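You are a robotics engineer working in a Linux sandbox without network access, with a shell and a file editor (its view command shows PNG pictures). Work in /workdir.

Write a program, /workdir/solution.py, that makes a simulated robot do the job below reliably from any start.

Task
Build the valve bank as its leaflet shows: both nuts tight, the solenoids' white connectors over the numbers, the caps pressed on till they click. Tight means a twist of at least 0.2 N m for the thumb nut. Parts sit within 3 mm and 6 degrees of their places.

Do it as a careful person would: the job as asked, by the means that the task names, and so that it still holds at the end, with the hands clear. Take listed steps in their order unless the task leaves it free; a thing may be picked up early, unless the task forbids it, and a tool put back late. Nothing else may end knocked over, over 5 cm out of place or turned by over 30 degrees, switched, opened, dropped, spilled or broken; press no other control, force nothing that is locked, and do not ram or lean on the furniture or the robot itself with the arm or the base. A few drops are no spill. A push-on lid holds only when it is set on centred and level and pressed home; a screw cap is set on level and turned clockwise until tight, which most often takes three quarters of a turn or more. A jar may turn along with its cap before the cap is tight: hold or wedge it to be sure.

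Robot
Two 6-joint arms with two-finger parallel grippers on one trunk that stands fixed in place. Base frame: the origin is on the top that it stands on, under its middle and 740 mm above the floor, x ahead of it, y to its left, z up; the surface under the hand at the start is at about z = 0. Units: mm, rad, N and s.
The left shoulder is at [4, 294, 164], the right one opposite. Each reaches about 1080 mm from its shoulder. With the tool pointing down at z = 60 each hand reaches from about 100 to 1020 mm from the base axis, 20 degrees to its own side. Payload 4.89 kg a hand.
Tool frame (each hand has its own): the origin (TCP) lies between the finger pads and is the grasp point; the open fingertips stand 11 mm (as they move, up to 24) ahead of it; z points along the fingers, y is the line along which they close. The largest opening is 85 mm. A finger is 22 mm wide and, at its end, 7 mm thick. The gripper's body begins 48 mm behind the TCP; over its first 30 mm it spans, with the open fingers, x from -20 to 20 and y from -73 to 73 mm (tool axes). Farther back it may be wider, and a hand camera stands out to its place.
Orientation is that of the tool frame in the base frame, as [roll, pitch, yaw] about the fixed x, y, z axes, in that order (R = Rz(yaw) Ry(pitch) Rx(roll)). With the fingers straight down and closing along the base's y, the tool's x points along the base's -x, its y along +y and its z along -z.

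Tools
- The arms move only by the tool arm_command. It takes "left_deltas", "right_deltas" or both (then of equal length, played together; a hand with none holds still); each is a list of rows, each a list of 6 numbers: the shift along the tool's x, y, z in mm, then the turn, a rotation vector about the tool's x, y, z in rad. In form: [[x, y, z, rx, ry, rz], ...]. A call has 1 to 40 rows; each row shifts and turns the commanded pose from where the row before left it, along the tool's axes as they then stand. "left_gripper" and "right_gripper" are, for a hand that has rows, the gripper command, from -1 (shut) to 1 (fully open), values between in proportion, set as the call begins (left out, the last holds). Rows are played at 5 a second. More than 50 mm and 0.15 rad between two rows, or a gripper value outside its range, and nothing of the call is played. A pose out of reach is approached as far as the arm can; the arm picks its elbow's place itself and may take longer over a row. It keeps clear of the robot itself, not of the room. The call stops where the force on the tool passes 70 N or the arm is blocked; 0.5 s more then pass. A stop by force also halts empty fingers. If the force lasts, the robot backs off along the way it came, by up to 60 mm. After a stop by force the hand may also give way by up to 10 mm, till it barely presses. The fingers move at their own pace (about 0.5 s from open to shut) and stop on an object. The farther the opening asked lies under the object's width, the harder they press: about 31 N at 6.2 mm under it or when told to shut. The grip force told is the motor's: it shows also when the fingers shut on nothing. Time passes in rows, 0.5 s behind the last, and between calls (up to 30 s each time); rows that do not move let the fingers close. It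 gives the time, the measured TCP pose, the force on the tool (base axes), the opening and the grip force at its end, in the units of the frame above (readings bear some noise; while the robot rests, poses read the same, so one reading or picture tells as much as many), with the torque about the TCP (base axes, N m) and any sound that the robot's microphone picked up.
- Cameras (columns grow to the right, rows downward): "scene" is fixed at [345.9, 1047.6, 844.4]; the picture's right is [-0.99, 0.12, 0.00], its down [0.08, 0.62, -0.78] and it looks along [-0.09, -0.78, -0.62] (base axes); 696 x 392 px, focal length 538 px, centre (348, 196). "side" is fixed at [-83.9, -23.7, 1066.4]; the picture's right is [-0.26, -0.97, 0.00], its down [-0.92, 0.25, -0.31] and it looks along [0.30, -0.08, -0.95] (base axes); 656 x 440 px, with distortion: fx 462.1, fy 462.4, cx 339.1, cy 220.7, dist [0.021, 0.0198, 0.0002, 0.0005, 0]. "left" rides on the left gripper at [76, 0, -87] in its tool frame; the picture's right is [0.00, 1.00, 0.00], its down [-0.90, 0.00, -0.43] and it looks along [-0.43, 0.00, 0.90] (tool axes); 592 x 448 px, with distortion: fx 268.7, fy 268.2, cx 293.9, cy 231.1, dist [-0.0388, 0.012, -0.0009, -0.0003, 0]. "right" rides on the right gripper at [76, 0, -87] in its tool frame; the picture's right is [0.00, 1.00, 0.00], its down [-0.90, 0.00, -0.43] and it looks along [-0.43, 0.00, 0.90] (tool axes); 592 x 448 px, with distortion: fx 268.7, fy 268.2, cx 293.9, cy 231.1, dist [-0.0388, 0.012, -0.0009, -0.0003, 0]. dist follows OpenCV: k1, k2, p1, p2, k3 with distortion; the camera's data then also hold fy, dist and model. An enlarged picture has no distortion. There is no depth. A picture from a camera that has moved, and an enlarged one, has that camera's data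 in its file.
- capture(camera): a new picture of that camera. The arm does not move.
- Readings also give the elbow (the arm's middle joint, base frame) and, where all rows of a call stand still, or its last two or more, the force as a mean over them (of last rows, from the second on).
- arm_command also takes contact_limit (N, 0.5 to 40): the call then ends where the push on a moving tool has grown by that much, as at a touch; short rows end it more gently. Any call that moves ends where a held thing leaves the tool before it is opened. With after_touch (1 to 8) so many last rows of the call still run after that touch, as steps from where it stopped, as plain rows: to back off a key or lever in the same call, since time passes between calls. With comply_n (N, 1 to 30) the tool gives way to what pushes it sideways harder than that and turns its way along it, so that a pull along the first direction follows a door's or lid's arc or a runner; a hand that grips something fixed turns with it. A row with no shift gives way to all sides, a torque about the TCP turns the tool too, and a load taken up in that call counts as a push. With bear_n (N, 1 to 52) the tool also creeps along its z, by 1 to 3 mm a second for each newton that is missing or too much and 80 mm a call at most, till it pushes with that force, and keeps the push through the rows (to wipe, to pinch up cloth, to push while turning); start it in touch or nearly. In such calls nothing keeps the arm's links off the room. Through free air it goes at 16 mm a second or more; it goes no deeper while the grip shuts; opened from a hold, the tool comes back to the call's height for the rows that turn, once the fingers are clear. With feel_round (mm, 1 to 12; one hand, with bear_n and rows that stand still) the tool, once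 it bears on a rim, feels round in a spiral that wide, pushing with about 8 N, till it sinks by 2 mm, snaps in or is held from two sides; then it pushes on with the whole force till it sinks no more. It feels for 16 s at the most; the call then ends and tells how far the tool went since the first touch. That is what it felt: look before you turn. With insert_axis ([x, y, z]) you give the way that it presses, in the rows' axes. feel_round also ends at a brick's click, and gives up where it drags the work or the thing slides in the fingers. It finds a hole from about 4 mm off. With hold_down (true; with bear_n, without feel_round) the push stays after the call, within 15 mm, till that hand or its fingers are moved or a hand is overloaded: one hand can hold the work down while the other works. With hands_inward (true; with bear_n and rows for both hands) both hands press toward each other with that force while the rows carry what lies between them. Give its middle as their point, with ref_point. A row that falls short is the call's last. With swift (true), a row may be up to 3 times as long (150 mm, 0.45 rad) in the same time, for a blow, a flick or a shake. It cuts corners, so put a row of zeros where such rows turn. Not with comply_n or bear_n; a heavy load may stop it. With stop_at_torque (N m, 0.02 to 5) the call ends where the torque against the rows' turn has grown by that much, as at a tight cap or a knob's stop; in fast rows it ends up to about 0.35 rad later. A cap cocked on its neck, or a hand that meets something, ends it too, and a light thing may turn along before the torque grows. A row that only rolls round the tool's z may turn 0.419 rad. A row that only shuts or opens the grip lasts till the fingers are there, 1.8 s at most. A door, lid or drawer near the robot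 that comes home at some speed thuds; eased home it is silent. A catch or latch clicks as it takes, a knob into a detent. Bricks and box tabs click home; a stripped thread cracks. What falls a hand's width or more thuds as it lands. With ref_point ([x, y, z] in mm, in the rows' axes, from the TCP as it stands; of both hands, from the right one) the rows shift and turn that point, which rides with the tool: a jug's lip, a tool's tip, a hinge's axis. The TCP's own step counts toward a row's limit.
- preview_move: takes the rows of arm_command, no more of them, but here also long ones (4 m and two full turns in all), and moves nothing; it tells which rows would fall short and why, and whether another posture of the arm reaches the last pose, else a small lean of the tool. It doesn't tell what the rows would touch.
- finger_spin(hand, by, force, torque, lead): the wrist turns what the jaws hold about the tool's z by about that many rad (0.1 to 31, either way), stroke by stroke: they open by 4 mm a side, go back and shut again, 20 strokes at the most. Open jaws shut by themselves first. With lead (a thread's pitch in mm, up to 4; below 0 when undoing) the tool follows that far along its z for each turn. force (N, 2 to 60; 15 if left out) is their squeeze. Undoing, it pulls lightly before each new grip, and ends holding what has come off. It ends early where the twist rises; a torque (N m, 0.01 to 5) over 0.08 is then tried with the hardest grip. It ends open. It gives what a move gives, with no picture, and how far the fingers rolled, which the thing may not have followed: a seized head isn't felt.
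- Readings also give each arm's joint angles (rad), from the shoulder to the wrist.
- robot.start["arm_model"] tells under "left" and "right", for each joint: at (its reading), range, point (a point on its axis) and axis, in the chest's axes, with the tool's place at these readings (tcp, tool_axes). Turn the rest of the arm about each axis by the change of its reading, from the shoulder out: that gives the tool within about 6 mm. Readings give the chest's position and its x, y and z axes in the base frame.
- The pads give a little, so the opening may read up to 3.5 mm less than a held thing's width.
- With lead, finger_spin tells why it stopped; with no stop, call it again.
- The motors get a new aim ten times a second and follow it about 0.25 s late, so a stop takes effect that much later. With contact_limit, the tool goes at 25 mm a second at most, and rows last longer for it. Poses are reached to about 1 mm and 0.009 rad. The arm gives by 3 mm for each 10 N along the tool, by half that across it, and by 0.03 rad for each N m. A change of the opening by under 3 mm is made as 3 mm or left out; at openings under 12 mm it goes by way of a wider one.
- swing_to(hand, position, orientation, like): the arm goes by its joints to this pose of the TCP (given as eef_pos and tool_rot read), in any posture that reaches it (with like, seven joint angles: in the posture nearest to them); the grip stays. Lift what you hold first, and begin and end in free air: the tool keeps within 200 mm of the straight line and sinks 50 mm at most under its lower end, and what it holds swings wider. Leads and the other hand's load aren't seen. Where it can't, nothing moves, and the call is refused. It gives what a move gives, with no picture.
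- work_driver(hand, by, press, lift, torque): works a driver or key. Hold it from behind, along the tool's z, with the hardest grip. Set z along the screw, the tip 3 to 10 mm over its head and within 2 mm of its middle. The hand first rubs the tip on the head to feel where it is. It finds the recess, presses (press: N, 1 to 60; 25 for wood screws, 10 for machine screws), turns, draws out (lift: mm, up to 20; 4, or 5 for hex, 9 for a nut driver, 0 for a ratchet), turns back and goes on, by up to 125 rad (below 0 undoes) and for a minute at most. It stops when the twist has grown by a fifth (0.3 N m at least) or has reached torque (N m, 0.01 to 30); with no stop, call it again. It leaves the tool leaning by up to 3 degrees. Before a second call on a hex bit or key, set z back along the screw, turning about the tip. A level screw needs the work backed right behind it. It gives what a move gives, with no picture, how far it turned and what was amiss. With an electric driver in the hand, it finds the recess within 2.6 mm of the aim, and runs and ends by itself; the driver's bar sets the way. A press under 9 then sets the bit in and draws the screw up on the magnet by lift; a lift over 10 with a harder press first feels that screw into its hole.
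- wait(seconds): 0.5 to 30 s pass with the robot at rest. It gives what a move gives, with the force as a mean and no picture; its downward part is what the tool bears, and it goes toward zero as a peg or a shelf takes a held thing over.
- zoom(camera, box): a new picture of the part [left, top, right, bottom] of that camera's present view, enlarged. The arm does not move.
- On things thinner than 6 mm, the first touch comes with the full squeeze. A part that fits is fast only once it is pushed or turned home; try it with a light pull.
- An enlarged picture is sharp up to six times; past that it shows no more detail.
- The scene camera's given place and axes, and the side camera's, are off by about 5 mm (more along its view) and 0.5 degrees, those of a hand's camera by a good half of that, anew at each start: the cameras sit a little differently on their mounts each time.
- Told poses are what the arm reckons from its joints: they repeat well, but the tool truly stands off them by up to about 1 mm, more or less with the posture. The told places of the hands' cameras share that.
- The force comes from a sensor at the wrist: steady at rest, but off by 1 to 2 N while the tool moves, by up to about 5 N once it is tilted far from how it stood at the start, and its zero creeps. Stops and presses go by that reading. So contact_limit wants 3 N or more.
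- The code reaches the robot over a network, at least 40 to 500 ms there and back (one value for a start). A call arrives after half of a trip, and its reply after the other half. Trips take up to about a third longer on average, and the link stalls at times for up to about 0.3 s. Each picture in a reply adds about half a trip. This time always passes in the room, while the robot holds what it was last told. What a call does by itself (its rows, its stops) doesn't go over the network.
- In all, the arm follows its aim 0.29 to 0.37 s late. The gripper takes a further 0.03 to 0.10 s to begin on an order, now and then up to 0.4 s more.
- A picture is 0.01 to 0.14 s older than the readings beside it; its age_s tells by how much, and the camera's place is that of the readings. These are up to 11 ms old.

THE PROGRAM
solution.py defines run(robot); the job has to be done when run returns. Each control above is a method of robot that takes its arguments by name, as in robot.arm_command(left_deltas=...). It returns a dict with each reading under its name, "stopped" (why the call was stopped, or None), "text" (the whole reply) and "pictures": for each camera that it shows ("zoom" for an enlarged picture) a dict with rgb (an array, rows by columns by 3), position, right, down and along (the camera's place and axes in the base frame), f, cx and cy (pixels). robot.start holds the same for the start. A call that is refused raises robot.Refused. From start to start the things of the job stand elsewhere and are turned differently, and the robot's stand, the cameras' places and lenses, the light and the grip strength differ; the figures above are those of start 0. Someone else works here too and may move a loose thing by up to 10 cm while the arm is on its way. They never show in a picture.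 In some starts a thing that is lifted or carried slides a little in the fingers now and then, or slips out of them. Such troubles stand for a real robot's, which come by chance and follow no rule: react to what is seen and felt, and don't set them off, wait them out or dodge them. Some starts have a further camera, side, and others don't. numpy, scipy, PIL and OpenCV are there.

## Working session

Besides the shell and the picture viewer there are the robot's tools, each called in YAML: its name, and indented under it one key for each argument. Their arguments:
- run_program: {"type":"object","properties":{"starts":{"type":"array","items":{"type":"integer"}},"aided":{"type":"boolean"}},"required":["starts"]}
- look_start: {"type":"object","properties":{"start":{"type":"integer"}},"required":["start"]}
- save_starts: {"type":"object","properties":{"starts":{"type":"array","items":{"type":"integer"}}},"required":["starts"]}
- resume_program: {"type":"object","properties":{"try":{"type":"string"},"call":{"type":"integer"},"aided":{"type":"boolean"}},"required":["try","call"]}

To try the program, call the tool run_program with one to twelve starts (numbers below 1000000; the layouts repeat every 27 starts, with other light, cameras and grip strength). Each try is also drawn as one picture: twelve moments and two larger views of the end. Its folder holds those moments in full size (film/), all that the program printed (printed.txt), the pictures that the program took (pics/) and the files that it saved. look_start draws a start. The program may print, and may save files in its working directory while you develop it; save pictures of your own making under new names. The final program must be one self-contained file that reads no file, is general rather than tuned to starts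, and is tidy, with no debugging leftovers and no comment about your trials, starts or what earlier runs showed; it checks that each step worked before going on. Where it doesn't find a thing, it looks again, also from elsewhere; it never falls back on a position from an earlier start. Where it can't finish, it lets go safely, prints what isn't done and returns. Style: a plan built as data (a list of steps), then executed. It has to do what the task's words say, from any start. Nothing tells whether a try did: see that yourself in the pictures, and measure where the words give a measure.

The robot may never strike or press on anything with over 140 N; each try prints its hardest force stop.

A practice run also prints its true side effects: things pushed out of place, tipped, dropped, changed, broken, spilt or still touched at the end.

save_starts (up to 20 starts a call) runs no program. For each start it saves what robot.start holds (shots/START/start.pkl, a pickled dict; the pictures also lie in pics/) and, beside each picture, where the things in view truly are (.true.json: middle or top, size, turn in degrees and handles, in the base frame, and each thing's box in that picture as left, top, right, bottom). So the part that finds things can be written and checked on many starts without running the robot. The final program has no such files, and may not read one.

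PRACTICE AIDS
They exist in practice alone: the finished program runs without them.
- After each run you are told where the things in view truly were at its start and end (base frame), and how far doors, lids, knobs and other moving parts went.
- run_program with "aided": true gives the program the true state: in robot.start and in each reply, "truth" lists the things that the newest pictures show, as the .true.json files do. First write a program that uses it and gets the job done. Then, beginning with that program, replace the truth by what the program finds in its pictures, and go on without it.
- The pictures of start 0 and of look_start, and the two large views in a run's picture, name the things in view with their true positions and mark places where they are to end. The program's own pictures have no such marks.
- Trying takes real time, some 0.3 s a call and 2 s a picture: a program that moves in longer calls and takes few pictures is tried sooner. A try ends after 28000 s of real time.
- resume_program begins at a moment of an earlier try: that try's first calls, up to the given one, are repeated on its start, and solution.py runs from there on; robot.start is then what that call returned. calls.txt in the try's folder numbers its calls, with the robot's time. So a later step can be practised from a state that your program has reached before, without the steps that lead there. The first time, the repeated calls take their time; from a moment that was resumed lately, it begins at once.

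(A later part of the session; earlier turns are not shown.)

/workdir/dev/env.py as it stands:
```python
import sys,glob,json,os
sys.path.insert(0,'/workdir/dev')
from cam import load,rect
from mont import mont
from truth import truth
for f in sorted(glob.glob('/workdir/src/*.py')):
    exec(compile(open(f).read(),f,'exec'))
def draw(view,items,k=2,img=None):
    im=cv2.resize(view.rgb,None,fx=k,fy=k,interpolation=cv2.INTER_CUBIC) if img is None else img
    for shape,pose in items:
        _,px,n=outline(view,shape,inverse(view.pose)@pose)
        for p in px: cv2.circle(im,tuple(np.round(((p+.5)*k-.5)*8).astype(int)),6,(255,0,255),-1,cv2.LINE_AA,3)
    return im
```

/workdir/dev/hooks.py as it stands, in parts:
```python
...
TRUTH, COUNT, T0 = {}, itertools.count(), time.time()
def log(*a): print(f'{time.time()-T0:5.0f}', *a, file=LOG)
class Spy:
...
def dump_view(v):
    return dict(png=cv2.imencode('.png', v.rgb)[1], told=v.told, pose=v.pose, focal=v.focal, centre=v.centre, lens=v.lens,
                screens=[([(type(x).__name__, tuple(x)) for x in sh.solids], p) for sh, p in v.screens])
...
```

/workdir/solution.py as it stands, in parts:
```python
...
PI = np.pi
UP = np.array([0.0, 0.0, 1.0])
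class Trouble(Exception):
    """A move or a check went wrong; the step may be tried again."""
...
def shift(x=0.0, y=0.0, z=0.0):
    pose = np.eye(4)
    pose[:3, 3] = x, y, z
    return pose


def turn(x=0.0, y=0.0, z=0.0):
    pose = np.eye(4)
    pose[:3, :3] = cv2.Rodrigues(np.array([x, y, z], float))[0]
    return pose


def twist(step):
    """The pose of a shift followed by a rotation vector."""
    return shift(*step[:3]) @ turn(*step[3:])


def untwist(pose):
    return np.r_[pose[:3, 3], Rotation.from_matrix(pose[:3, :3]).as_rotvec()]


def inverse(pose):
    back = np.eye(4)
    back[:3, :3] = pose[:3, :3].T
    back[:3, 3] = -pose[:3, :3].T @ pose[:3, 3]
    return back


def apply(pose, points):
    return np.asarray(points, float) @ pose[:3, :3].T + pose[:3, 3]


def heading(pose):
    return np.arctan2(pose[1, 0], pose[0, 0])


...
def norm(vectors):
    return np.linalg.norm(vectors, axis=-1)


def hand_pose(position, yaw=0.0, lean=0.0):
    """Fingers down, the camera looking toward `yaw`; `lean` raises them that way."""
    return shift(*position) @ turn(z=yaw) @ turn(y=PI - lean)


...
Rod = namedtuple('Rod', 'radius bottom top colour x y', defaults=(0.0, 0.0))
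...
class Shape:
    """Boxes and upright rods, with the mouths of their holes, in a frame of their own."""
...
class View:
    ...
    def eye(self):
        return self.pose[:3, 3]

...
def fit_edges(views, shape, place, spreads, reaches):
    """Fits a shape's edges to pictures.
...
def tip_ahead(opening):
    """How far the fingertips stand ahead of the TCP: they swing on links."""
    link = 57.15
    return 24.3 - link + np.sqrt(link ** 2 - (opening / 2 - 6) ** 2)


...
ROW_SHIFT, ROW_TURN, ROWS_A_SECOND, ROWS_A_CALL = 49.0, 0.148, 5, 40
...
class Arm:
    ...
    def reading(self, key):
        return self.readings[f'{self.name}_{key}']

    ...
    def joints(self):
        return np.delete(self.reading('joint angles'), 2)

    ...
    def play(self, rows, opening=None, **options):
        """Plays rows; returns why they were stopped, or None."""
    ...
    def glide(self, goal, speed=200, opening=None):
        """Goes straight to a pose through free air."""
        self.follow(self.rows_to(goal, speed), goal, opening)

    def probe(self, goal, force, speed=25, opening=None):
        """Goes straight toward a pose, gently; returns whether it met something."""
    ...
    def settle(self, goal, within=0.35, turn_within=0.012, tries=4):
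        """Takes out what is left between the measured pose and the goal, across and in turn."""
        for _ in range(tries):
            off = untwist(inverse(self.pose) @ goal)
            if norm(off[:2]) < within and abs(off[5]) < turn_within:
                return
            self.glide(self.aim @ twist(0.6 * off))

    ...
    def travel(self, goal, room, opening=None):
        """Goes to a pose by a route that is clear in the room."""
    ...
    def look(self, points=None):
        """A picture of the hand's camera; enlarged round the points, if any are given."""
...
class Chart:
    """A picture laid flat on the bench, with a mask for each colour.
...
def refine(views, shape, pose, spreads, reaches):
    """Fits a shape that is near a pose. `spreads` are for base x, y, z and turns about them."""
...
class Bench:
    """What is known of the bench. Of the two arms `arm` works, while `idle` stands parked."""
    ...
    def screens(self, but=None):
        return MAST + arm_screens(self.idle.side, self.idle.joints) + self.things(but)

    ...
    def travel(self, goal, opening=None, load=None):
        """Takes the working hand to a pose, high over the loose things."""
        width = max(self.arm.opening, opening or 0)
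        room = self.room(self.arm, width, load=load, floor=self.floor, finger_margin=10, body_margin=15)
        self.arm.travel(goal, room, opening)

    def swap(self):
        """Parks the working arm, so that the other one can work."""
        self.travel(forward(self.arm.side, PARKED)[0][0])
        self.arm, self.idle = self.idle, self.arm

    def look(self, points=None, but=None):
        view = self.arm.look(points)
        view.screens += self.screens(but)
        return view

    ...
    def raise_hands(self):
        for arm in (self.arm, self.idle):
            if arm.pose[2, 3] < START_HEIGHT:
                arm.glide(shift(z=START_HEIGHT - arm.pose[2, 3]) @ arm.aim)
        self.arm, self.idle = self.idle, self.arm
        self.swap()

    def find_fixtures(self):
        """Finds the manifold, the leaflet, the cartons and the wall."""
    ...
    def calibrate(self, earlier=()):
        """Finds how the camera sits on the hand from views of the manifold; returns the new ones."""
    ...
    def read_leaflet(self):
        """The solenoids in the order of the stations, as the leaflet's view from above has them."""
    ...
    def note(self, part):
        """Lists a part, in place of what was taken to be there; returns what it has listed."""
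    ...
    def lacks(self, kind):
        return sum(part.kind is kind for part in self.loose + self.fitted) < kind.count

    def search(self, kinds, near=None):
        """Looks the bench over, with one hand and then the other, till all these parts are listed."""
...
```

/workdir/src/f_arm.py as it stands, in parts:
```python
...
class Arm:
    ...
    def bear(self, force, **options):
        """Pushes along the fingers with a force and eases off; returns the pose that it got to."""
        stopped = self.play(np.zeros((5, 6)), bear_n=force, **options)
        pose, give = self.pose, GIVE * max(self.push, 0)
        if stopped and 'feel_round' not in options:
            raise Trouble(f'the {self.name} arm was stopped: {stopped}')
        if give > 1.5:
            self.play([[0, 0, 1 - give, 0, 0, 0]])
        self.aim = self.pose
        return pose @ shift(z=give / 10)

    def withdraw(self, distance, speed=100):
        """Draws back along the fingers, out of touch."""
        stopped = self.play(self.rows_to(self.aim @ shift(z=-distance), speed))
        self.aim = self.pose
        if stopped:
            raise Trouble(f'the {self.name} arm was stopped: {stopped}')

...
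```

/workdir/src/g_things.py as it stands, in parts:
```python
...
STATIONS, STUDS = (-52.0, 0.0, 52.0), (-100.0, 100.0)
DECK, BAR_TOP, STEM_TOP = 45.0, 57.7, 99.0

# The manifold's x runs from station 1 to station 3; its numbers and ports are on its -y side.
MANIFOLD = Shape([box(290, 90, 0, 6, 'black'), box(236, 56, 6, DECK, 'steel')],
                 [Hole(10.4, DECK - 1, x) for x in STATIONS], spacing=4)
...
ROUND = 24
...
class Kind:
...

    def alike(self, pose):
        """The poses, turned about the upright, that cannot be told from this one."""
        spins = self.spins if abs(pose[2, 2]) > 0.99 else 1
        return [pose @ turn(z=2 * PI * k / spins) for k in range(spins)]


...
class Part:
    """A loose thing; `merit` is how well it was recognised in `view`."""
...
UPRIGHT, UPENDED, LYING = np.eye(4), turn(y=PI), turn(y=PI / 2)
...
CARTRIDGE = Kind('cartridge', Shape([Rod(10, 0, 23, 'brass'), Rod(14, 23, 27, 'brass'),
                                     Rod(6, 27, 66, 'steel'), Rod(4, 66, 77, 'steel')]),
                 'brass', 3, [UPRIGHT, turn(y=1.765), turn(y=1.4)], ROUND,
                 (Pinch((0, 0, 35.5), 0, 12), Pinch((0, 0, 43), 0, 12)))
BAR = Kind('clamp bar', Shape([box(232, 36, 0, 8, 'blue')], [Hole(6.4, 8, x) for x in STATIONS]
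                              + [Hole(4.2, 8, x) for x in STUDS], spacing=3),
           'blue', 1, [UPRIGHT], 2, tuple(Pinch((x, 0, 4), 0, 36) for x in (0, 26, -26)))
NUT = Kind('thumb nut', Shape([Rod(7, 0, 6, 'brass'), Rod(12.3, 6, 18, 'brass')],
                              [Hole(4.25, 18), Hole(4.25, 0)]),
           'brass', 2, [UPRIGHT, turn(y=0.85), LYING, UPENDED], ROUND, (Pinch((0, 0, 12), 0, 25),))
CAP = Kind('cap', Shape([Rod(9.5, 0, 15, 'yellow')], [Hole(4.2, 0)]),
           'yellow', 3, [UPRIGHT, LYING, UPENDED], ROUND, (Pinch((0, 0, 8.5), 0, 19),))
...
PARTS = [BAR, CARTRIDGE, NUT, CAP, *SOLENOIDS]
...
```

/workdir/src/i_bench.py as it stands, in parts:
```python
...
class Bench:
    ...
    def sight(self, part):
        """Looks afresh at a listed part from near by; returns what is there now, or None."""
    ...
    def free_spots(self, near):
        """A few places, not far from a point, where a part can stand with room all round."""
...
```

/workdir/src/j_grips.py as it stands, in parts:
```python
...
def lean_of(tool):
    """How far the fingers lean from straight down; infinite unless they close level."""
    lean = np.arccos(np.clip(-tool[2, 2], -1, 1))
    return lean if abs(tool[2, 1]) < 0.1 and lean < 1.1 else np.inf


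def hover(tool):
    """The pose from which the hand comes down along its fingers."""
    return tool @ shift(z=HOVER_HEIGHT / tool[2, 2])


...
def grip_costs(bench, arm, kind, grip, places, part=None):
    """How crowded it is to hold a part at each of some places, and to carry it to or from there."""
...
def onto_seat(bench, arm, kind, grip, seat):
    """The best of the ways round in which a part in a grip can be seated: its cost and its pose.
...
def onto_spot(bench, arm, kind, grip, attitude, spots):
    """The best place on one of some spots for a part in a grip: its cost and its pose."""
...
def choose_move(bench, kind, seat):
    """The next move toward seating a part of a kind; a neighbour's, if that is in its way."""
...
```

```bash
cd /workdir && ls runs | tail -30 && cat runs/017_start0/solution.py | tail -75 && cat dev/t1.py && cat runs/017_start0/printed.txt | tail -50
```

```text
011_start0
012_start0
013_start0
014_start0
015_start0
016_start0
017_start0
018_start0
019_start10
019_start12
019_start14
019_start15
019_start19
019_start2
019_start21
019_start23
019_start24
019_start3
019_start5
019_start8
020_start12
020_start15
020_start2
020_start24
021_start14
021_start20
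021_start21
021_start23
021_start25
021_start8
exec(open('/workdir/dev/t1.py').read())
def run(robot):
    l=Arm(robot,'left'); r=Arm(robot,'right')
    robot.start['pictures']={'right':load('/workdir/start0/pics/000_right.png'),'left':load('/workdir/start0/pics/000_left.png')}
    l.grip(40); l.glide(shift(z=60)@l.aim)
    l.mount=np.load('/workdir/tmp/mount0.npy'); M=M0
    T=relay(l,r,NUT,shift(47,-130,0),6.5,24.6,-1.5,-.35,(310,60)); truths(robot,l,'nut')
    held=pick(l,r,NUT,T,6.5,24.6,0)
    place=shift(100,0,57.6)@turn(z=PI/2+1.6)
    held,M=hover(l,r,NUT,held,M,place,16)
    G=M@place@inverse(held)
    l.settle(shift(z=16)@G,.3); rep(l,'above',shift(z=16)@G)
    hit=l.probe(shift(z=-20)@l.aim,4); rep(l,'down',G); print(l.joints); truths(robot,l,'nut')
    l.play([np.zeros(6)]*5,bear_n=6,comply_n=2); rep(l,'bear',G)
    for k in range(9):
        q=l.joints[5]; n=int((2.9+q)/.41)
        s=l.play([[0,0,1.25*.41/2/PI,0,0,.41]]*n,stop_at_torque=.2); rep(l,'stroke %.2f'%(l.joints[5]-q),G); truths(robot,l,'nut')
        if s: break
        l.grip(34); l.play([[0,0,0,0,0,-.41]]*int((2.9-l.joints[5])/.41)); rep(l,'back',G); l.grip(0)
    for tq in (.2,.25,.5):
        l.grip(34); l.glide(l.aim@turn(z=.5)) if l.joints[5]>0 else l.glide(l.aim@turn(z=-.5)); l.grip(0)
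        q=l.joints[5]; l.play([[0,0,0,0,0,.06]]*10,stop_at_torque=tq); rep(l,'tq %.2f turned %.3f'%(tq,l.joints[5]-q)); truths(robot,l,'nut')
    l.grip(40); l.glide(shift(z=60)@l.aim)
exec(open('/workdir/dev/env.py').read())
np.set_printoptions(suppress=True,precision=3,linewidth=200)
def rep(a,tag,goal=None):
    L=a.readings; h=a.name
    extra={k:v for k,v in L.items() if not k.startswith(('left','right','chest','text','pictures','truth','stopped','arm_model')) and k!='t'}
    e='' if goal is None else 'err '+str((a.pose[:3,3]-goal[:3,3]).round(1))+str(untwist(inverse(goal)@a.pose)[3:].round(3))
    print(tag,L[h+'_eef_pos'],e,'F',L[h+'_wrist_force'],'T',L[h+'_ft_torque'],'w',L[h+'_width'],L[h+'_grip_force'],(L['stopped'] or '')[:120],extra or '','t',L['t'])
M0=np.load('/workdir/tmp/M0.npy')
LEAF=(Shape([box(300,1400,0,270,'w')]),shift(390+150,0,0))
BOUNDS=np.array([[-330,-640],[650,800.]])
def room(a,b,floor=90,load=None): return Room(a.side,b.joints,[(Shape([box(300,1400,0,270,'w')]),shift(430+150,0,0))],BOUNDS,85,load,floor)
def park(a,b): 
    a.travel(forward(a.side,PARKED)[0][0],Room(a.side,b.joints,[],BOUNDS,85,None,100))
def calibrate(a,b,M):
    V=[]
    for yaw,h in((-1.3,170),(0,140),(1.3,170)):
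        G=hand_pose([M[0,3],M[1,3],45+h],yaw+(.6 if a.side<0 else -.6)); a.travel(G,room(a,b),85); V.append(a.look())
    pl=lambda v,view: inverse(view.told@twist(v[4:]))@M@twist([v[0],v[1],v[2],0,0,v[3]])
    f=fit_edges(V,MANIFOLD,pl,[10,10,.01,.1,3,3,3,.01,.01,.01],[6,4,3,2,1.5,1,.7,.7]); v=f.values
    a.mount=twist(v[4:]); M=M@twist([v[0],v[1],v[2],0,0,v[3]]); print('cal',f,M[:3,3],heading(M)); return M
def flat(view,shape,T0,sp=(3,3,.3,.05),reaches=(3,2,1.5,1,.7,.7)):
    f=fit_edges([view],shape,lambda v,w:inverse(w.pose)@T0@twist([v[0],v[1],v[2],0,0,v[3]]),sp,reaches); v=f.values
    print('  fit',v,round(f.support,2),f.count); return T0@twist([v[0],v[1],v[2],0,0,v[3]])
def pick(a,b,shape,T,tipz,width,yaw):
    grip=hand_pose([0,0,tipz+tip_ahead(width)],yaw)
    a.travel(shift(z=110)@T@grip,room(a,b),width+18); v=a.look(); T=flat(v,shape,T,(4,4,.1,.05),(5,3,2,1.5,1,1))
    G=T@grip; a.glide(shift(z=40)@G); a.settle(shift(z=40)@G,.6); a.probe(shift(z=-40)@a.aim,8); rep(a,'at grasp',G); a.grip(0); rep(a,'shut')
    held=inverse(a.pose)@T; a.glide(shift(z=110)@a.aim); return held
def hover(a,b,shape,held,M,place,up,w=None):
    a.travel(shift(z=100-place[2,3]+10)@M@place@inverse(held),room(a,b)); a.glide(shift(z=up)@M@place@inverse(held))
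    v=a.look(); P=flat(v,shape,a.pose@held,(2,2,.1,.03),(2,1.5,1,.7,.7)); held=inverse(a.pose)@P; print('held',untwist(held@turn(y=PI))[:3])
    v.screens.append((shape,P)); M=flat(v,MANIFOLD,M,(2,2,.3,.01)); return held,M

def truths(robot,a,word):
    t=robot.capture(camera=a.name)['truth']
    t=t['things'] if isinstance(t,dict) else t
    print('     ',[(x['centre'],x['yaw'],x['tilt']) for x in t if word in x['name']])
def relay(a,b,shape,T,tipz,width,yaw,lean,xy):
    grip=shift(z=tipz+8+abs(lean)*4)@hand_pose([0,0,0],yaw,lean)@shift(z=8-tip_ahead(width))
    a.travel(T@grip@shift(z=-110),room(a,b),width+16); v=a.look(); T=flat(v,shape,T,(4,4,.1,.05),(5,3,2,1.5,1,1))
    G=T@grip; a.glide(G@shift(z=-40)); a.settle(G@shift(z=-40),.6); a.probe(a.aim@shift(z=40),8); rep(a,'at grasp',G); a.grip(0); rep(a,'shut')
    held=inverse(a.pose)@T; a.glide(a.aim@shift(z=-110)); P=T.copy(); P[:2,3]=xy
    a.travel(shift(z=100)@P@inverse(held),room(a,b)); a.glide(shift(z=12)@P@inverse(held)); a.probe(shift(z=-16)@a.aim,4,15); rep(a,'put',P@inverse(held))
    a.grip(width+16); a.glide(a.aim@shift(z=-110)); return P
  fit [-0.038  0.727 -0.005  0.   ] 0.79 62
at grasp [47.4, -134.6, 31.1] err [0.1 0.1 0.2][-0.002 -0.002 -0.004] F [0.2, -0.4, 0.0] T [0.03, 0.03, -0.01] w 40.5 0.1   t 368.1
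shut [47.4, -134.7, 31.3]  F [-0.1, -0.6, -0.2] T [0.05, -0.01, -0.02] w 25.2 30.8   t 369.3
put [310.4, 54.4, 31.2] err [-0.  -0.2 -0.1][-0.001 -0.     0.002] F [-0.5, -0.4, 0.3] T [0.03, -0.08, -0.04] w 25.2 31.3 stopped in row 6 (left hand): the force on the tool changed by as much as was asked; the commanded pose now lies on the   t 377.1
      [([310.0, 59.0, 9.0], -53.0, 0), ([204.0, 47.0, 67.0], -58.0, 0)]
  fit [-0.246  0.178 -0.007  0.   ] 0.84 93
at grasp [309.6, 59.9, 30.5] err [-0.2 -0.3  0.1][0.002 0.005 0.005] F [0.7, -0.5, 0.0] T [0.06, 0.06, 0.0] w 43.2 0.2   t 387.8
shut [309.5, 59.9, 30.0]  F [0.5, -0.4, 0.2] T [0.07, 0.07, -0.01] w 25.2 30.5   t 389.0
  fit [ 1.991 -0.15  -0.018  0.   ] 0.74 72
held [-2.396  0.171 30.017]
  fit [-0.297 -0.132 -0.166  0.   ] 0.78 153
above [205.0, -154.1, 103.3] err [ 0.6 -0.4 -0.7][-0.001  0.002  0.003] F [0.0, 0.5, -0.3] T [-0.07, -0.01, 0.0] w 25.2 30.9   t 399.7
down [204.4, -154.3, 95.6] err [-0.  -0.6  7.6][-0.002  0.004  0.005] F [0.3, -0.4, 0.4] T [0.05, 0.11, -0.03] w 24.8 30.2 stopped in row 4 (left hand): the force on the tool changed by as much as was asked; the commanded pose now lies on the   t 401.2
[1.094 0.368 1.81  2.185 1.567 2.693]
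      [([204.0, -153.0, 74.0], 44.0, 0), ([204.0, 47.0, 67.0], -58.0, 0)]
bear [204.4, -154.3, 95.6] err [-0.  -0.6  7.6][-0.003  0.004  0.005] F [-0.2, 1.1, 4.9] T [0.05, 0.11, -0.03] w 24.8 31.0   t 403.4
stroke -5.32 [205.4, -153.4, 94.5] err [1.  0.3 6.5][ 0.004  0.004 -0.957] F [2.6, 0.2, 5.0] T [0.16, 0.06, 0.02] w 24.5 30.7   t 407.0
      [([204.0, -153.0, 73.0], 101.0, 0), ([204.0, 47.0, 67.0], -58.0, 0)]
back [204.3, -154.2, 92.4] err [-0.1 -0.5  4.4][ 0.004 -0.    -0.002] F [0.0, -0.3, -0.4] T [0.04, -0.02, -0.02] w 34.0 0.1   t 412.5
stroke -5.33 [204.9, -153.3, 91.5] err [0.5 0.4 3.5][ 0.002 -0.    -0.953] F [-0.1, 3.0, 3.2] T [0.2, -0.03, 0.01] w 24.8 31.1   t 417.2
      [([204.0, -153.0, 72.0], 159.0, 0), ([204.0, 47.0, 67.0], -58.0, 0)]
back [204.6, -153.9, 91.2] err [ 0.2 -0.2  3.2][ 0.     0.001 -0.004] F [0.3, -0.5, -0.6] T [0.07, 0.03, 0.0] w 34.0 0.0   t 422.6
stroke -5.33 [204.5, -153.0, 90.2] err [0.1 0.7 2.2][-0.002 -0.004 -0.952] F [-0.4, 3.9, 3.2] T [0.17, 0.01, 0.01] w 24.8 31.2   t 427.3
      [([204.0, -153.0, 71.0], -140.0, 0), ([204.0, 47.0, 67.0], -58.0, 0)]
back [204.4, -154.0, 88.7] err [-0.  -0.3  0.7][ 0.    -0.002 -0.004] F [0.4, -0.4, -0.2] T [0.06, 0.04, -0.02] w 34.0 0.2   t 432.7
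stroke -5.33 [204.7, -153.2, 88.3] err [0.3 0.5 0.3][-0.002 -0.004 -0.953] F [0.5, 3.1, 0.3] T [0.11, 0.03, 0.01] w 24.8 31.0   t 437.4
      [([204.0, -153.0, 70.0], -83.0, 0), ([204.0, 47.0, 67.0], -58.0, 0)]
back [204.7, -154.2, 87.8] err [ 0.3 -0.5 -0.2][ 0.004  0.002 -0.004] F [0.7, -0.2, -0.3] T [0.03, 0.09, 0.0] w 33.7 0.0   t 442.4
stroke -5.33 [205.3, -153.5, 86.4] err [ 0.9  0.2 -1.6][ 0.002 -0.001 -0.952] F [3.1, 2.7, 0.6] T [0.04, 0.05, 0.0] w 25.2 31.2   t 447.1
      [([204.0, -153.0, 69.0], -27.0, 0), ([204.0, 47.0, 67.0], -58.0, 0)]
back [204.8, -153.7, 86.5] err [ 0.4 -0.  -1.5][-0.002 -0.001 -0.002] F [0.2, 0.1, -0.3] T [-0.01, 0.01, -0.01] w 34.0 0.1   t 452.2
stroke -5.33 [205.2, -153.4, 85.4] err [ 0.8  0.3 -2.6][ 0.    -0.005 -0.954] F [0.2, 3.1, 0.1] T [0.01, 0.06, 0.03] w 25.2 31.1   t 456.9
      [([204.0, -153.0, 68.0], 28.0, 0), ([204.0, 47.0, 67.0], -58.0, 0)]
back [204.5, -154.0, 85.5] err [ 0.1 -0.3 -2.5][ 0.002 -0.    -0.002] F [0.5, 0.0, -0.1] T [0.02, 0.06, -0.02] w 34.0 0.1   t 461.9
stroke -5.33 [205.2, -153.5, 84.5] err [ 0.8  0.2 -3.5][ 0.001 -0.002 -0.95 ] F [3.2, 1.9, 0.1] T [0.15, 0.02, 0.07] w 25.2 31.1   t 466.7
      [([204.0, -153.0, 67.0], 82.0, 0), ([204.0, 47.0, 67.0], -58.0, 0)]
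back [204.1, -154.1, 84.2] err [-0.3 -0.4 -3.8][ 0.002  0.002 -0.003] F [0.3, -0.5, -0.1] T [0.08, 0.04, 0.0] w 34.0 0.1   t 471.7
stroke -0.84 [203.4, -153.5, 83.9] err [-1.   0.2 -4.1][-0.003  0.004  0.841] F [0.6, 0.2, 0.2] T [0.1, 0.06, -0.15] w 24.5 30.6 stopped in row 3 (left hand): the torque grew by the amount asked; the commanded pose is now the measured one  t 474.5
      [([204.0, -153.0, 67.0], 30.0, 0), ([204.0, 47.0, 67.0], -58.0, 0)]
tq 0.20 turned -0.167 [203.3, -153.1, 84.0]  F [1.3, 0.7, 0.0] T [0.06, 0.11, -0.17] w 24.5 30.9 stopped in row 4 (left hand): the torque grew by the amount asked; the commanded pose is now the measured one  t 481.0
      [([204.0, -153.0, 67.0], 22.0, 0), ([204.0, 47.0, 67.0], -58.0, 0)]
tq 0.25 turned -0.049 [203.6, -152.6, 83.8]  F [1.4, 0.0, -0.3] T [0.08, 0.03, -0.2] w 24.5 30.3 stopped in row 3 (left hand): the torque grew by the amount asked; the commanded pose is now the measured one  t 486.7
      [([204.0, -153.0, 67.0], 20.0, 0), ([204.0, 47.0, 67.0], -58.0, 0)]
tq 0.50 turned -0.589 [204.4, -152.2, 83.7]  F [4.0, -0.2, -0.3] T [0.03, 0.06, 0.24] w 25.2 30.8   t 494.9
      [([204.0, -153.0, 67.0], -3.0, 0), ([204.0, 47.0, 67.0], -58.0, 0)]
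```

```bash
cd /workdir && ls runs/018* && tail -60 runs/018_start0/solution.py && cat runs/018_start0/printed.txt | tail -60; cat shots/0/pics/000_side.true.json | head -c 2500
```

```text
calls.txt
film
film.png
pics
printed.txt
solution.py
exec(open('/workdir/dev/t1.py').read())
def run(robot):
    l=Arm(robot,'left'); r=Arm(robot,'right')
    robot.start['pictures']={'right':load('/workdir/start0/pics/000_right.png'),'left':load('/workdir/start0/pics/000_left.png')}
    l.mount=np.load('/workdir/tmp/mount0.npy'); M=M0; S=solenoid_shape('black')
    held=pick(l,r,S,shift(326,-61,0)@turn(z=np.radians(-104))@shift(y=6),10,30,PI/2)
    place=shift(0,0,57.6)
    held,M=hover(l,r,S,held,M,place,48)
    G=M@place@inverse(held)
    l.settle(shift(z=48)@G,.3); rep(l,'above',shift(z=48)@G)
    hit=l.probe(shift(z=-52)@l.aim,5); rep(l,'down',G)
    l.play([np.zeros(6)]*6,bear_n=10,comply_n=3); rep(l,'bear',G)
    l.grip(40); l.glide(shift(z=50)@l.aim); truths(robot,l,'black')
    held=pick(l,r,CAP,shift(322,-118,0),3,19,0.2)
    place=shift(0,0,89.6)@turn(z=PI/2)
    held,M=hover(l,r,CAP,held,M,place,16)
    G=M@place@inverse(held)
    l.settle(shift(z=16)@G,.3); rep(l,'above',shift(z=16)@G)
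    hit=l.probe(shift(z=-20)@l.aim,4,15); rep(l,'down',G)
    for F in (5,10,15,20,26,32):
        l.play([np.zeros(6)]*5,bear_n=F,comply_n=3); rep(l,'bear %d'%F,G)
    truths(robot,l,'cap')
    l.grip(35); l.glide(shift(z=50)@l.pose); truths(robot,l,'cap'); l.look(apply(M@place,CAP.corners*3))
  fit [-0.925 -0.342 -0.022  0.004] 0.89 192
at grasp [331.5, -61.9, 34.2] err [-0.2 -0.4  0.6][-0.002  0.002 -0.003] F [0.3, 0.3, 0.1] T [-0.03, 0.02, 0.0] w 47.9 0.1   t 506.1
shut [331.4, -61.8, 34.4]  F [0.6, 0.0, -0.5] T [-0.04, 0.04, -0.02] w 29.9 30.6   t 508.0
  fit [-0.601  1.221 -0.055  0.001] 0.74 169
held [-1.45   1.012 34.477]
  fit [ 0.037  0.383 -0.068  0.001] 0.81 396
above [202.4, -52.3, 141.0] err [-0.7  0.5  0.5][ 0.     0.002 -0.002] F [0.6, -0.2, -1.4] T [0.03, 0.07, -0.01] w 29.9 31.1   t 516.7
down [203.2, -53.6, 92.2] err [ 0.1 -0.8 -0.3][-0.001  0.002 -0.003] F [0.1, -0.1, 0.0] T [0.02, -0.03, -0.01] w 29.9 30.7 stopped in row 11 (left hand): the force on the tool changed by as much as was asked; the commanded pose now lies on the  t 520.0
bear [203.2, -53.6, 92.2] err [ 0.1 -0.8 -0.3][ 0.001  0.001 -0.002] F [-1.2, 2.5, 10.3] T [-0.03, 0.02, -0.02] w 29.9 30.5   t 522.0
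      [([198.0, -53.0, 74.0], -90.0, 0)]
  fit [ 0.245  0.766 -0.004  0.   ] 0.68 59
at grasp [322.6, -117.5, 28.1] err [ 0.4 -0.3  0.9][0.006 0.    0.002] F [0.4, 0.1, 0.0] T [-0.01, 0.05, 0.0] w 37.6 0.0   t 533.5
shut [322.6, -117.6, 28.2]  F [0.5, 0.0, 0.2] T [0.0, 0.06, 0.0] w 18.4 31.1   t 534.8
  fit [ 0.112  0.115 -0.003  0.   ] 1.0 32
held [ 0.144  0.677 28.204]
  fit [-0.109 -0.061 -0.197 -0.   ] 0.82 391
above [205.2, -52.9, 134.0] err [ 0.4 -0.7 -0. ][0.    0.    0.001] F [0.2, 0.0, 0.0] T [0.01, 0.01, -0.02] w 18.4 31.5   t 543.7
down [205.3, -53.0, 120.1] err [ 0.5 -0.8  2.1][-0.     0.002  0.001] F [0.3, -0.3, 1.3] T [0.01, 0.09, 0.0] w 18.4 30.9 stopped in row 7 (left hand): the force on the tool changed by as much as was asked; the commanded pose now lies on the   t 545.9
bear 5 [205.2, -52.7, 120.1] err [ 0.4 -0.5  2.1][-0.     0.002  0.001] F [-0.1, -0.5, 3.1] T [0.04, 0.04, 0.0] w 18.4 31.1   t 547.7
bear 10 [205.4, -53.1, 119.9] err [ 0.6 -0.9  1.9][0.    0.    0.001] F [-1.4, 1.5, 11.0] T [0.1, 0.12, 0.0] w 18.4 30.4   t 549.6
bear 15 [205.4, -53.1, 119.8] err [ 0.6 -0.9  1.8][0.003 0.002 0.001] F [-3.0, 0.5, 15.7] T [0.03, 0.12, -0.01] w 18.4 30.3   t 551.4
bear 20 [204.8, -53.0, 118.7] err [ 0.  -0.8  0.7][0.003 0.002 0.001] F [-2.4, 0.4, 18.3] T [0.07, 0.16, 0.0] w 18.4 30.0  {'heard': 'snap'} t 553.2
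bear 26 [205.0, -53.2, 116.0] err [ 0.2 -1.  -2. ][ 0.001 -0.005 -0.001] F [0.5, 0.5, 22.1] T [0.05, 0.1, 0.02] w 18.9 31.7   t 555.1
bear 32 [204.9, -53.2, 114.0] err [ 0.1 -1.  -4. ][-0.002 -0.005  0.   ] F [-0.8, 2.7, 32.7] T [0.2, 0.18, 0.0] w 18.4 30.5   t 556.9
      [([137.0, -264.0, 8.0], 153.0, 0), ([204.0, -53.0, 99.0], -95.0, 0), ([13.0, -76.0, 8.0], -72.0, 0)]
Traceback (most recent call last):
  File "solution.py", line 23, in run
    l.grip(35); l.glide(shift(z=50)@l.pose); truths(robot,l,'cap'); l.look(apply(M@place,CAP.corners*3))
                ~~~~~~~^^^^^^^^^^^^^^^^^^^^
  File "/workdir/src/f_arm.py", line 87, in glide
    self.follow(self.rows_to(goal, speed), goal, opening)
    ~~~~~~~~~~~^^^^^^^^^^^^^^^^^^^^^^^^^^^^^^^^^^^^^^^^^^
  File "/workdir/src/f_arm.py", line 77, in follow
    raise Trouble(f'the {self.name} arm fell {norm(off[:3]):.0f} mm short')
<run_path>.Trouble: the left arm fell 14 mm short
{"time_s": 0.0, "things": [{"name": "valve cartridge", "centre": [312.0, 61.0, 39.0], "size": [28.0, 28.0, 77.0], "yaw": -15.0, "tilt": 0, "foot_top_z": [0.0, 77.0], "box": [256, 203, 268, 218]}, {"name": "valve cartridge", "centre": [350.0, 248.0, 39.0], "size": [28.0, 28.0, 77.0], "yaw": -160.0, "tilt": 0, "foot_top_z": [0.0, 77.0], "box": [174, 208, 189, 223]}, {"name": "valve cartridge", "centre": [339.0, 133.0, 39.0], "size": [28.0, 28.0, 77.0], "yaw": 61.0, "tilt": 0, "foot_top_z": [0.0, 77.0], "box": [224, 199, 237, 216]}, {"name": "clamp bar", "centre": [200.0, 259.0, 18.0], "size": [232.0, 36.0, 8.0], "yaw": -91.0, "tilt": 0, "foot_top_z": [14.0, 22.0], "box": [137, 259, 240, 298]}, {"name": "red solenoid", "centre": [163.0, -322.0, 16.0], "size": [30.0, 46.0, 32.0], "yaw": -3.0, "tilt": 0, "foot_top_z": [0.0, 32.0]}, {"name": "black solenoid",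 "centre": [326.0, -61.0, 16.0], "size": [30.0, 46.0, 32.0], "yaw": -104.0, "tilt": 0, "foot_top_z": [0.0, 32.0], "box": [304, 184, 317, 205]}, {"name": "green solenoid", "centre": [361.0, -431.0, 16.0], "size": [30.0, 46.0, 32.0], "yaw": -128.0, "tilt": 0, "foot_top_z": [0.0, 32.0], "box": [442, 135, 459, 158]}, {"name": "thumb nut", "centre": [47.0, -130.0, 9.0], "size": [25.0, 25.0, 18.0], "yaw": -53.0, "tilt": 0, "foot_top_z": [0.0, 18.0], "box": [364, 293, 375, 305]}, {"name": "thumb nut", "centre": [228.0, -246.0, 9.0], "size": [25.0, 25.0, 18.0], "yaw": -14.0, "tilt": 0, "foot_top_z": [0.0, 18.0], "box": [389, 208, 400, 220]}, {"name": "solenoid cap", "centre": [137.0, -264.0, 8.0], "size": [19.0, 19.0, 16.0], "yaw": 153.0, "tilt": 0, "foot_top_z": [0.0, 16.0]}, {"name": "solenoid cap", "centre": [322.0, -118.0, 8.0], "size": [19.0, 19.0, 16.0], "yaw": -91.0, "tilt": 0, "foot_top_z": [0.0, 16.0], "box": [330, 188, 337, 198]}, {"name": "solenoid cap", "centre": [13.0, -76.0, 8.0], "size": [19.0, 19.0, 16.0], "yaw": -72.0, "tilt": 0, "foot_top_z": [0.0, 16.0], "box": [347, 315, 355, 325]}, {"name": "valve bank leaflet", "centre": [485.0, -53.0, 133.0], "size": [420.0, 193.0, 265.0], "yaw": -92.0, "tilt": 0, "foot_top_z": [0.0, 265.0], "box": [174, 39, 382, 193]}, {"name": "stock carton", "centre": [549.0, -370.0, 50.0], "size": [170.0, 260.0, 100.0], "yaw": -89.0, "tilt": 0, "foot_top_z": [0.0, 100.0], "box": [360, 21, 460, 143]}, {"name": "stock carton", "centre": [549.0, -550.0, 65.0], "size": [170.0, 260.0, 130.0], "yaw": -90.0, "tilt": 0, "foot_top_z": [0.0, 130.0], "box": [427, 5, 535, 127]}, {"nam
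```

```bash
cd /workdir && cat > src/k_handling.py <<'EOF'


# ---------------------------------------------------------------- taking and setting down

NEAR_HEIGHT, TOUCH_FORCE = 45.0, 5.0
FINE_REACHES = (2, 1.5, 1, 0.7, 0.7)


@dataclass
class Hold:
    """A part in the fingers. `held` is its pose in the tool's frame."""
    move: Move
    held: np.ndarray

    @property
    def kind(self):
        return self.move.part.kind


def apart(first, second):
    """How far two poses lie apart, in mm; a turn counts as it moves a point 50 mm out."""
    return norm(untwist(inverse(first) @ second) * [1, 1, 1, 50, 50, 50])


def surroundings(kind, pose):
    """Points that frame a part, with some room round it."""
    return np.vstack([apply(shift(*way) @ pose, kind.shape.corners) for way in 6 * np.r_[np.eye(3), -np.eye(3)]])


def grips_part(arm, grip):
    return grip.width - 4 < arm.opening < grip.width + 2.5


def approach(bench, kind, seat):
    """Brings the open hand over the part to be moved next; returns the move, as seen from there."""
    for _ in range(6):
        if bench.lacks(kind):
            bench.search([kind])
        move = choose_move(bench, kind, seat)
        if move.arm is not bench.arm:
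            bench.swap()
        bench.travel(hover(move.place @ move.grip.pose), move.grip.width + FINGER_ROOM)
        part = bench.sight(move.part)
        if part and part.kind is move.part.kind:
            place = min(part.kind.alike(part.pose), key=lambda pose: apart(pose, move.place))
            costs = grip_costs(bench, bench.arm, part.kind, move.grip, [place], part)
            if apart(place, move.place) < 15 and np.isfinite(costs[0]):
                return move._replace(part=part, place=place)
    raise Trouble(f'no {kind.name} is found where it was seen')


def take(bench, move):
    """Comes down over a part, with a last look on the way, and grips it."""
    arm, part, grip, shape = bench.arm, move.part, move.grip, move.part.kind.shape
    if arm.probe(move.place @ grip.pose @ shift(z=-NEAR_HEIGHT), 8):
        raise Trouble(f'something is in the way over the {part.kind.name}')
    view = bench.look(surroundings(part.kind, move.place), but=part)
    spin = 0.05 * (len(part.kind.alike(part.pose)) < ROUND)
    place, fit = refine([view], shape, move.place, (2, 2, 0, 0, 0, spin), (3, *FINE_REACHES))
    shows = Chart(view, bench.top, bench.chart.white).shows(shape, place)
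    debug('near', move, place, fit, shows, view)
    if shows < 0.4:
        bench.loose.remove(part)
        raise Trouble(f'the {part.kind.name} has been moved')
    near = place @ grip.pose @ shift(z=-NEAR_HEIGHT)
    arm.glide(near, 50)
    arm.settle(near, within=0.6)
    if arm.probe(arm.aim @ shift(z=NEAR_HEIGHT), TOUCH_FORCE):
        if (inverse(near) @ arm.pose)[2, 3] < NEAR_HEIGHT - 8:
            raise Trouble(f'the fingers came down on something at the {part.kind.name}')
        arm.withdraw(1.5)
    arm.grip(0)
    bench.loose.remove(part)
    if not grips_part(arm, grip):
        raise Trouble(f'the fingers missed the {part.kind.name}')
    view = bench.look(surroundings(part.kind, place))
    place, fit = refine([view], shape, place, (2, 2, 0, 0, 0, spin), (3, *FINE_REACHES))
    bench.hold = Hold(move, inverse(arm.pose) @ place)
    debug('gripped', move, place, fit, view)


def lift(bench):
    """Draws the hand back along its fingers, till it is high over the bench."""
    arm, hold = bench.arm, bench.hold
    tips = apply(arm.pose, [[0, 0, tip_ahead(arm.opening)]])
    lowest = np.vstack([tips, apply(arm.pose @ hold.held, hold.kind.shape.corners)] if hold else tips)[:, 2].min()
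    clear = STEM_TOP + 40 if norm(tips[0, :2] - bench.manifold[:2, 3]) < 140 else HOVER_HEIGHT
    if lowest < clear - 5:
        arm.withdraw((clear - lowest) / -arm.pose[2, 2])


def gauge(bench):
    """Looks how the part lies in the fingers now; returns its pose in the base frame."""
    arm, hold = bench.arm, bench.hold
    if not grips_part(arm, hold.move.grip):
        raise Trouble(f'the {hold.kind.name} has slipped out of the fingers')
    view = arm.look(surroundings(hold.kind, arm.pose @ hold.held))
    debug('gauge', view)
    return arm.pose @ hold.held


def let_go(bench):
    bench.arm.grip(bench.hold.move.grip.width + FINGER_ROOM)
    bench.hold = None


def set_down(bench):
    """Stands the held part on a free spot of the bench."""
    arm, hold = bench.arm, bench.hold
    move = hold.move
    attitude = UPRIGHT if move.attitude is None else move.attitude
    crowding, place = onto_spot(bench, arm, hold.kind, move.grip, attitude, bench.free_spots(move.part.middle))
    if not np.isfinite(crowding):
        raise Trouble(f'there is no room to set the {hold.kind.name} down')
    bench.travel(hover(place @ inverse(hold.held)))
    gauge(bench)
    tool = place @ inverse(hold.held)
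    if not arm.probe(shift(z=10) @ tool @ shift(z=-20), 8):
        arm.probe(shift(z=10) @ tool, 8) or arm.probe(shift(z=-8) @ tool, 4, speed=15)
    if (arm.pose @ inverse(tool))[2, 3] > 7:
        bench.furniture.append((Shape([Rod(25, 0, 20, 'any')]), shift(*place[:2, 3])))
        raise Trouble(f'something is in the way where the {hold.kind.name} was to stand')
    let_go(bench)
    bench.note(Part(hold.kind, hold.kind.plain(place)))
    lift(bench)
EOF
cat > src/l_job.py <<'EOF'


# ---------------------------------------------------------------- fitting parts

# `seat` is the part's place in the manifold's frame. Coming down, it meets the bank at the
# height `entry` and can be lowered to `rest`; from there `finish` takes it on.
Step = namedtuple('Step', 'title kind seat entry rest finish')
ATTEMPTS, DEPTH_TOLERANCE = 8, 3.5
PITCH, ROLL_ROW, ROLL_END, TIGHT = 1.0, 0.41, 2.9, 0.2


def fetch(bench, step):
    """Gets a part into the fingers in a grip that suits its seat, by way of free spots if need be."""
    for _ in range(8):
        move = approach(bench, step.kind, bench.manifold @ step.seat)
        take(bench, move)
        if move.attitude is None:
            return
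        lift(bench)
        set_down(bench)
    raise Trouble(f'no {step.kind.name} can be got into a good grip')


def offer(bench, step):
    """Brings the held part right over its seat."""
    arm, hold = bench.arm, bench.hold
    lift(bench)
    seat = bench.manifold @ step.seat
    crowding, place = onto_seat(bench, arm, step.kind, hold.move.grip, seat)
    if not np.isfinite(crowding):
        raise Trouble(f'there is no room at the seat of the {step.kind.name}')
    over = shift(z=step.entry + 10 - seat[2, 3]) @ inverse(bench.manifold) @ place
    bench.travel(shift(z=STEM_TOP + 30 - step.entry) @ bench.manifold @ over @ inverse(hold.held))
    if arm.probe(bench.manifold @ over @ inverse(hold.held), 8):
        raise Trouble(f'something is in the way over the seat of the {step.kind.name}')
    part = gauge(bench)
    view = bench.look(but=MANIFOLD)
    view.screens.append((step.kind.shape, part))
    manifold, fit = refine([view], MANIFOLD, bench.manifold, (2, 2, 0, 0, 0, 0.01), (3, *FINE_REACHES))
    debug('manifold', manifold, fit, view)
    if fit.support < 0.5:
        raise Trouble('the manifold does not show where it should be')
    bench.manifold = manifold
    tool = manifold @ over @ inverse(hold.held)
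    arm.glide(tool, 50)
    arm.settle(tool)


def lower(bench, step):
    """Lowers the held part onto its seat; where it catches, it is eased or felt in."""
    arm, hold = bench.arm, bench.hold

    def left(tool):
        debug('left', (tool @ hold.held)[2, 3] - step.rest)
        return (tool @ hold.held)[2, 3] - step.rest

    arm.probe(shift(z=-left(arm.pose) - DEPTH_TOLERANCE) @ arm.aim, TOUCH_FORCE)
    for options in ({'comply_n': 3}, {'feel_round': 4}, {'comply_n': 3}):
        if left(arm.bear(6 if step.kind is NUT else 10, **options)) < DEPTH_TOLERANCE:
            return
    raise Trouble(f'the {step.kind.name} does not go onto its seat')


def leave(bench, step):
    """Leaves a part that only has to lie on its seat."""
    let_go(bench)


def roll_rows(arm, way, lead=0.0):
    """Rows that roll the hand as far as it goes: clockwise for a way of 1."""
    count = int((ROLL_END + way * arm.side * arm.joints[5]) / ROLL_ROW)
    return [[0, 0, lead * ROLL_ROW / (2 * PI), 0, 0, way * ROLL_ROW]] * count


def start_thread(bench):
    """Turns the held nut onto its thread under a light push, and tries it with a pull."""
    arm = bench.arm
    axis = shift(*bench.hold.held[:2, 3])
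    step = untwist(axis @ twist([0, 0, PITCH * ROW_TURN / (2 * PI), 0, 0, ROW_TURN]) @ inverse(axis))
    count = min(int((ROLL_END + arm.side * arm.joints[5]) / ROW_TURN), ROWS_A_CALL)
    arm.play([step] * count, bear_n=5, stop_at_torque=TIGHT)
    arm.aim = arm.pose
    debug('started')
    if not arm.probe(shift(z=6) @ arm.aim, 9, speed=8):
        raise Trouble('the thumb nut has not caught its thread')
    debug('pulled')


def screw_tight(bench, step):
    """Runs a nut down its thread stroke by stroke, and wrenches it tight."""
    arm, grip = bench.arm, bench.hold.move.grip
    start_thread(bench)
    depth = (arm.pose @ bench.hold.held)[2, 3] - arm.pose[2, 3]
    let_go(bench)
    stud = (bench.manifold @ step.seat)[:2, 3]
    arm.glide(hand_pose([*stud, step.rest - PITCH - depth], heading(arm.aim) + PI), 50)

    def grips_anew():
        arm.grip(grip.width + FINGER_ROOM)
        rows = roll_rows(arm, -1)
        if rows and arm.play(rows):
            raise Trouble('the hand met something as it rolled back')
        arm.grip(0)
        if not grips_part(arm, grip):
            raise Trouble('the thumb nut is no longer between the fingers')

    for _ in range(14):
        grips_anew()
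        stopped = arm.play(roll_rows(arm, 1, PITCH), stop_at_torque=TIGHT)
        debug('stroke', stopped)
        if stopped:
            grips_anew()
            stopped = arm.play([[0, 0, 0, 0, 0, 0.06]] * 20, stop_at_torque=TIGHT + 0.02)
            debug('check', stopped)
            if stopped and 'torque grew' in stopped:
                arm.play([[0, 0, 0, 0, 0, 0.06]] * 18)
                debug('wrench', None)
                arm.grip(grip.width + FINGER_ROOM)
                debug('opened', None)
                return
    raise Trouble('the thumb nut does not get tight')


def press_on(bench, step):
    """Lets a cap go on its stem, and presses it with the shut fingertips till it clicks."""
    arm = bench.arm
    first = len(arm.heard) - 3
    top = (bench.manifold @ step.seat @ shift(z=17))[:3, 3]
    let_go(bench)
    arm.withdraw(22)
    arm.grip(0)
    over = hand_pose(top + (tip_ahead(0) + 6) * UP, heading(arm.aim) + PI)
    arm.glide(over, 50)
    arm.probe(shift(z=-12) @ arm.aim, TOUCH_FORCE, speed=15)
    for force in (26, 34, 44):
        pose = arm.bear(force)
        debug('press', force, pose[2, 3] - tip_ahead(0))
        if any('snap' in sound or 'click' in sound for sound in arm.heard[first:]):
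            arm.withdraw(10)
            arm.grip(40)
            return
    raise Trouble('the cap does not click')


def confirm(bench, step):
    """Looks whether a part sits on its seat, and lists it as fitted."""
    lift(bench)
    seat = bench.manifold @ step.seat
    view = bench.look(surroundings(step.kind, seat))
    spin = 0.05 * (step.kind.spins < ROUND)
    pose, fit = refine([view], step.kind.shape, seat, (0.7, 0.7, 3, 0, 0, spin), (3, *FINE_REACHES))
    debug('confirm', step, pose, fit, view)
    if fit.support < 0.5 or norm(fit.values[:3]) > 3 or abs(fit.values[5]) > 0.06:
        raise Trouble(f'the {step.kind.name} does not sit right')
    bench.fitted.append(Part(step.kind, seat))


def recover(bench):
    """Gets the hand clear after a mishap, and sets down what it still holds."""
    arm = bench.arm
    if bench.hold and not grips_part(arm, bench.hold.move.grip):
        bench.hold = None
    if not bench.hold and arm.reading('grip_force') > 5:
        arm.grip(arm.opening + FINGER_ROOM)
    lift(bench)
    if bench.hold:
        set_down(bench)


def carry_out(bench, step):
    """Does one step, beginning it anew after a mishap."""
    seat = (bench.manifold @ step.seat)[:3, 3]
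    bench.open_seats = [(step.kind, np.r_[seat[:2], z]) for z in (seat[2], step.rest)]
    for attempt in range(ATTEMPTS):
        try:
            if attempt:
                recover(bench)
            fetch(bench, step)
            offer(bench, step)
            lower(bench, step)
            step.finish(bench, step)
            confirm(bench, step)
            return
        except (Trouble, bench.arm.robot.Refused) as trouble:
            print(f'{step.title}: {trouble}')
    raise Trouble(f'{ATTEMPTS} attempts have failed')


# ---------------------------------------------------------------- the job

def make_plan(solenoids):
    """The leaflet's steps, with the solenoids in the order of the stations."""
    stations = list(enumerate(STATIONS, 1))
    plan = [Step(f'cartridge into bore {n}', CARTRIDGE, shift(x, 0, 22), DECK, 22, leave) for n, x in stations]
    plan += [Step('clamp bar over the stems', BAR, shift(z=BAR_TOP - 8), STEM_TOP, BAR_TOP - 8, leave)]
    plan += [Step(f'thumb nut {n} tight', NUT, shift(x, 0, BAR_TOP), 66, 65.3, screw_tight)
             for n, x in enumerate(STUDS, 1)]
    plan += [Step(f'{kind.name} onto station {n}', kind, shift(x, 0, BAR_TOP), STEM_TOP, BAR_TOP, leave)
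             for kind, (n, x) in zip(solenoids, stations)]
    plan += [Step(f'cap onto station {n}', CAP, shift(x, 0, 91), STEM_TOP, 91.7, press_on) for n, x in stations]
    return plan


def survey(bench):
    """Gets to know the bench; returns the plan."""
    bench.raise_hands()
    bench.find_fixtures()
    bench.swap()
    bench.calibrate()
    plan = make_plan(bench.read_leaflet())
    bench.search(PARTS)
    return plan


def run(robot):
    bench = Bench(robot)
    plan = survey(bench)
    while plan:
        carry_out(bench, plan[0])
        debug('done', plan[0])
        plan.pop(0)
    bench.swap()
    print('The valve bank is built.')
EOF
python3 - <<'EOF'
import re
p='/workdir/src/g_things.py'
s=open(p).read()
s=s.replace('''    def alike(self, pose):''','''    def plain(self, pose):
        """A pose as `identify` would give it: a round thing's spin about its own axis is left out."""
        if self.spins != ROUND:
            return pose
        axis = pose[:3, 2]
        yaw = np.arctan2(axis[1], axis[0]) if abs(axis[2]) < 0.99 else 0.0
        return shift(*pose[:3, 3]) @ turn(z=yaw) @ turn(y=np.arccos(np.clip(axis[2], -1, 1)))

    def alike(self, pose):''')
open(p,'w').write(s)
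EOF
cat >> dev/hooks.py <<'EOF'

def true_near(point, word):
    T = [t for t in TRUTH.get('last') or [] if word.split()[-1] in t['name'] and (word.split()[-1] != 'solenoid' or t['name'] == word)]
    if not T: return None
    t = min(T, key=lambda t: norm(np.array(t['centre']) - point))
    return (np.array(t['centre']) - point).round(1), t['yaw'], t['tilt']
def state(a):
    return f"tcp {a.pose[:3,3]} F {a.reading('wrist_force')} Tz {a.reading('ft_torque')[2]} w {a.opening} g {a.reading('grip_force')} q5 {a.joints[5]:.2f}"
def keep(tag, view, **more):
    k = next(COUNT); b = TRUTH['bench']
    pickle.dump(dict(view=dump_view(view), tool=b.arm.pose, opening=b.arm.opening, truth=TRUTH.get('last'), held=b.hold and b.hold.held, white=b.chart and b.chart.white, **more), open(f'{tag}{k:03d}.pkl', 'wb'))
    return f'{tag}{k:03d}'
def slide(view):
    b = TRUTH['bench']; arm, hold = b.arm, b.hold
    pads = shift(z=tip_ahead(hold.move.grip.width) - 6)
    f = fit_edges([view], hold.kind.shape, lambda v, w: inverse(w.pose) @ arm.pose @ pads @ twist(v) @ inverse(pads) @ hold.held, (3, 1, 3, .02, .15, .02), (4, 3, 2, 1.5, 1, .7, .7))
    return f"slide {f.values[:3]} {np.degrees(f.values[3:]).round(1)} s {f.support:.2f} n {f.count}"
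def debug(tag, *a):
    b = TRUTH['bench']; arm = b.arm; n = f"[{TRUTH['n']}]"
    if tag == 'near':
        move, place, fit, shows, view = a; k = move.part.kind
        log(n, keep(tag, view, kind=k.name, place=place), arm.name, k.name, 'w', move.grip.width, 'lean %.2f' % lean_of(place @ move.grip.pose), 'relay' if move.attitude is not None else '', place[:3, 3], 'fit', fit.values[[0, 1, 5]], 's %.2f shows %.2f' % (fit.support, shows), 'true', true_near(apply(place, k.shape.middle), k.name))
    elif tag == 'gripped':
        move, place, fit, view = a; k = move.part.kind
        log(n, keep(tag, view, kind=k.name, place=place), 'w', arm.opening, 'g', arm.reading('grip_force'), 'fit', fit.values[[0, 1, 5]], 's %.2f' % fit.support, 'off', untwist(b.hold.held @ move.grip.pose)[:3], slide(view), 'true', true_near(apply(place, k.shape.middle), k.name))
    elif tag == 'gauge':
        k = b.hold.kind
        log(n, keep(tag, a[0], kind=k.name), 'w', arm.opening, slide(a[0]), 'true', true_near(apply(arm.pose @ b.hold.held, k.shape.middle), k.name))
    elif tag == 'manifold':
        log(n, keep(tag, a[2], place=a[0]), a[0][:3, 3], a[1].values[[0, 1, 5]], 's %.2f' % a[1].support, a[1].count)
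    elif tag == 'left':
        log(n, '   left %.1f' % a[0], state(arm))
    elif tag == 'confirm':
        step, pose, fit, view = a
        log(n, keep(tag, view, kind=step.kind.name, place=b.manifold @ step.seat), fit.values[:3], 'yaw %.1f s %.2f' % (np.degrees(fit.values[5]), fit.support), fit.count, 'true', true_near(apply(b.manifold @ step.seat, step.kind.shape.middle), step.kind.name))
    elif tag == 'done':
        log(n, '=== DONE', a[0].title, 't', arm.readings['t'])
    else:
        log(n, '  ', tag, *[str(x)[:40] for x in a], state(arm))
_print = print
def print(*a, **k):
    if not k: log('!!!', *a)
    _print(*a, **k)
_run = run
def run(robot): _run(Spy(robot))
EOF
cat > dev/mk.sh <<'EOF'
#!/bin/bash
cd /workdir && cat src/*.py dev/hooks.py "$@" > solution.py && python3 -m py_compile solution.py && echo built
EOF
chmod +x dev/mk.sh; dev/mk.sh
```

```text
built
```

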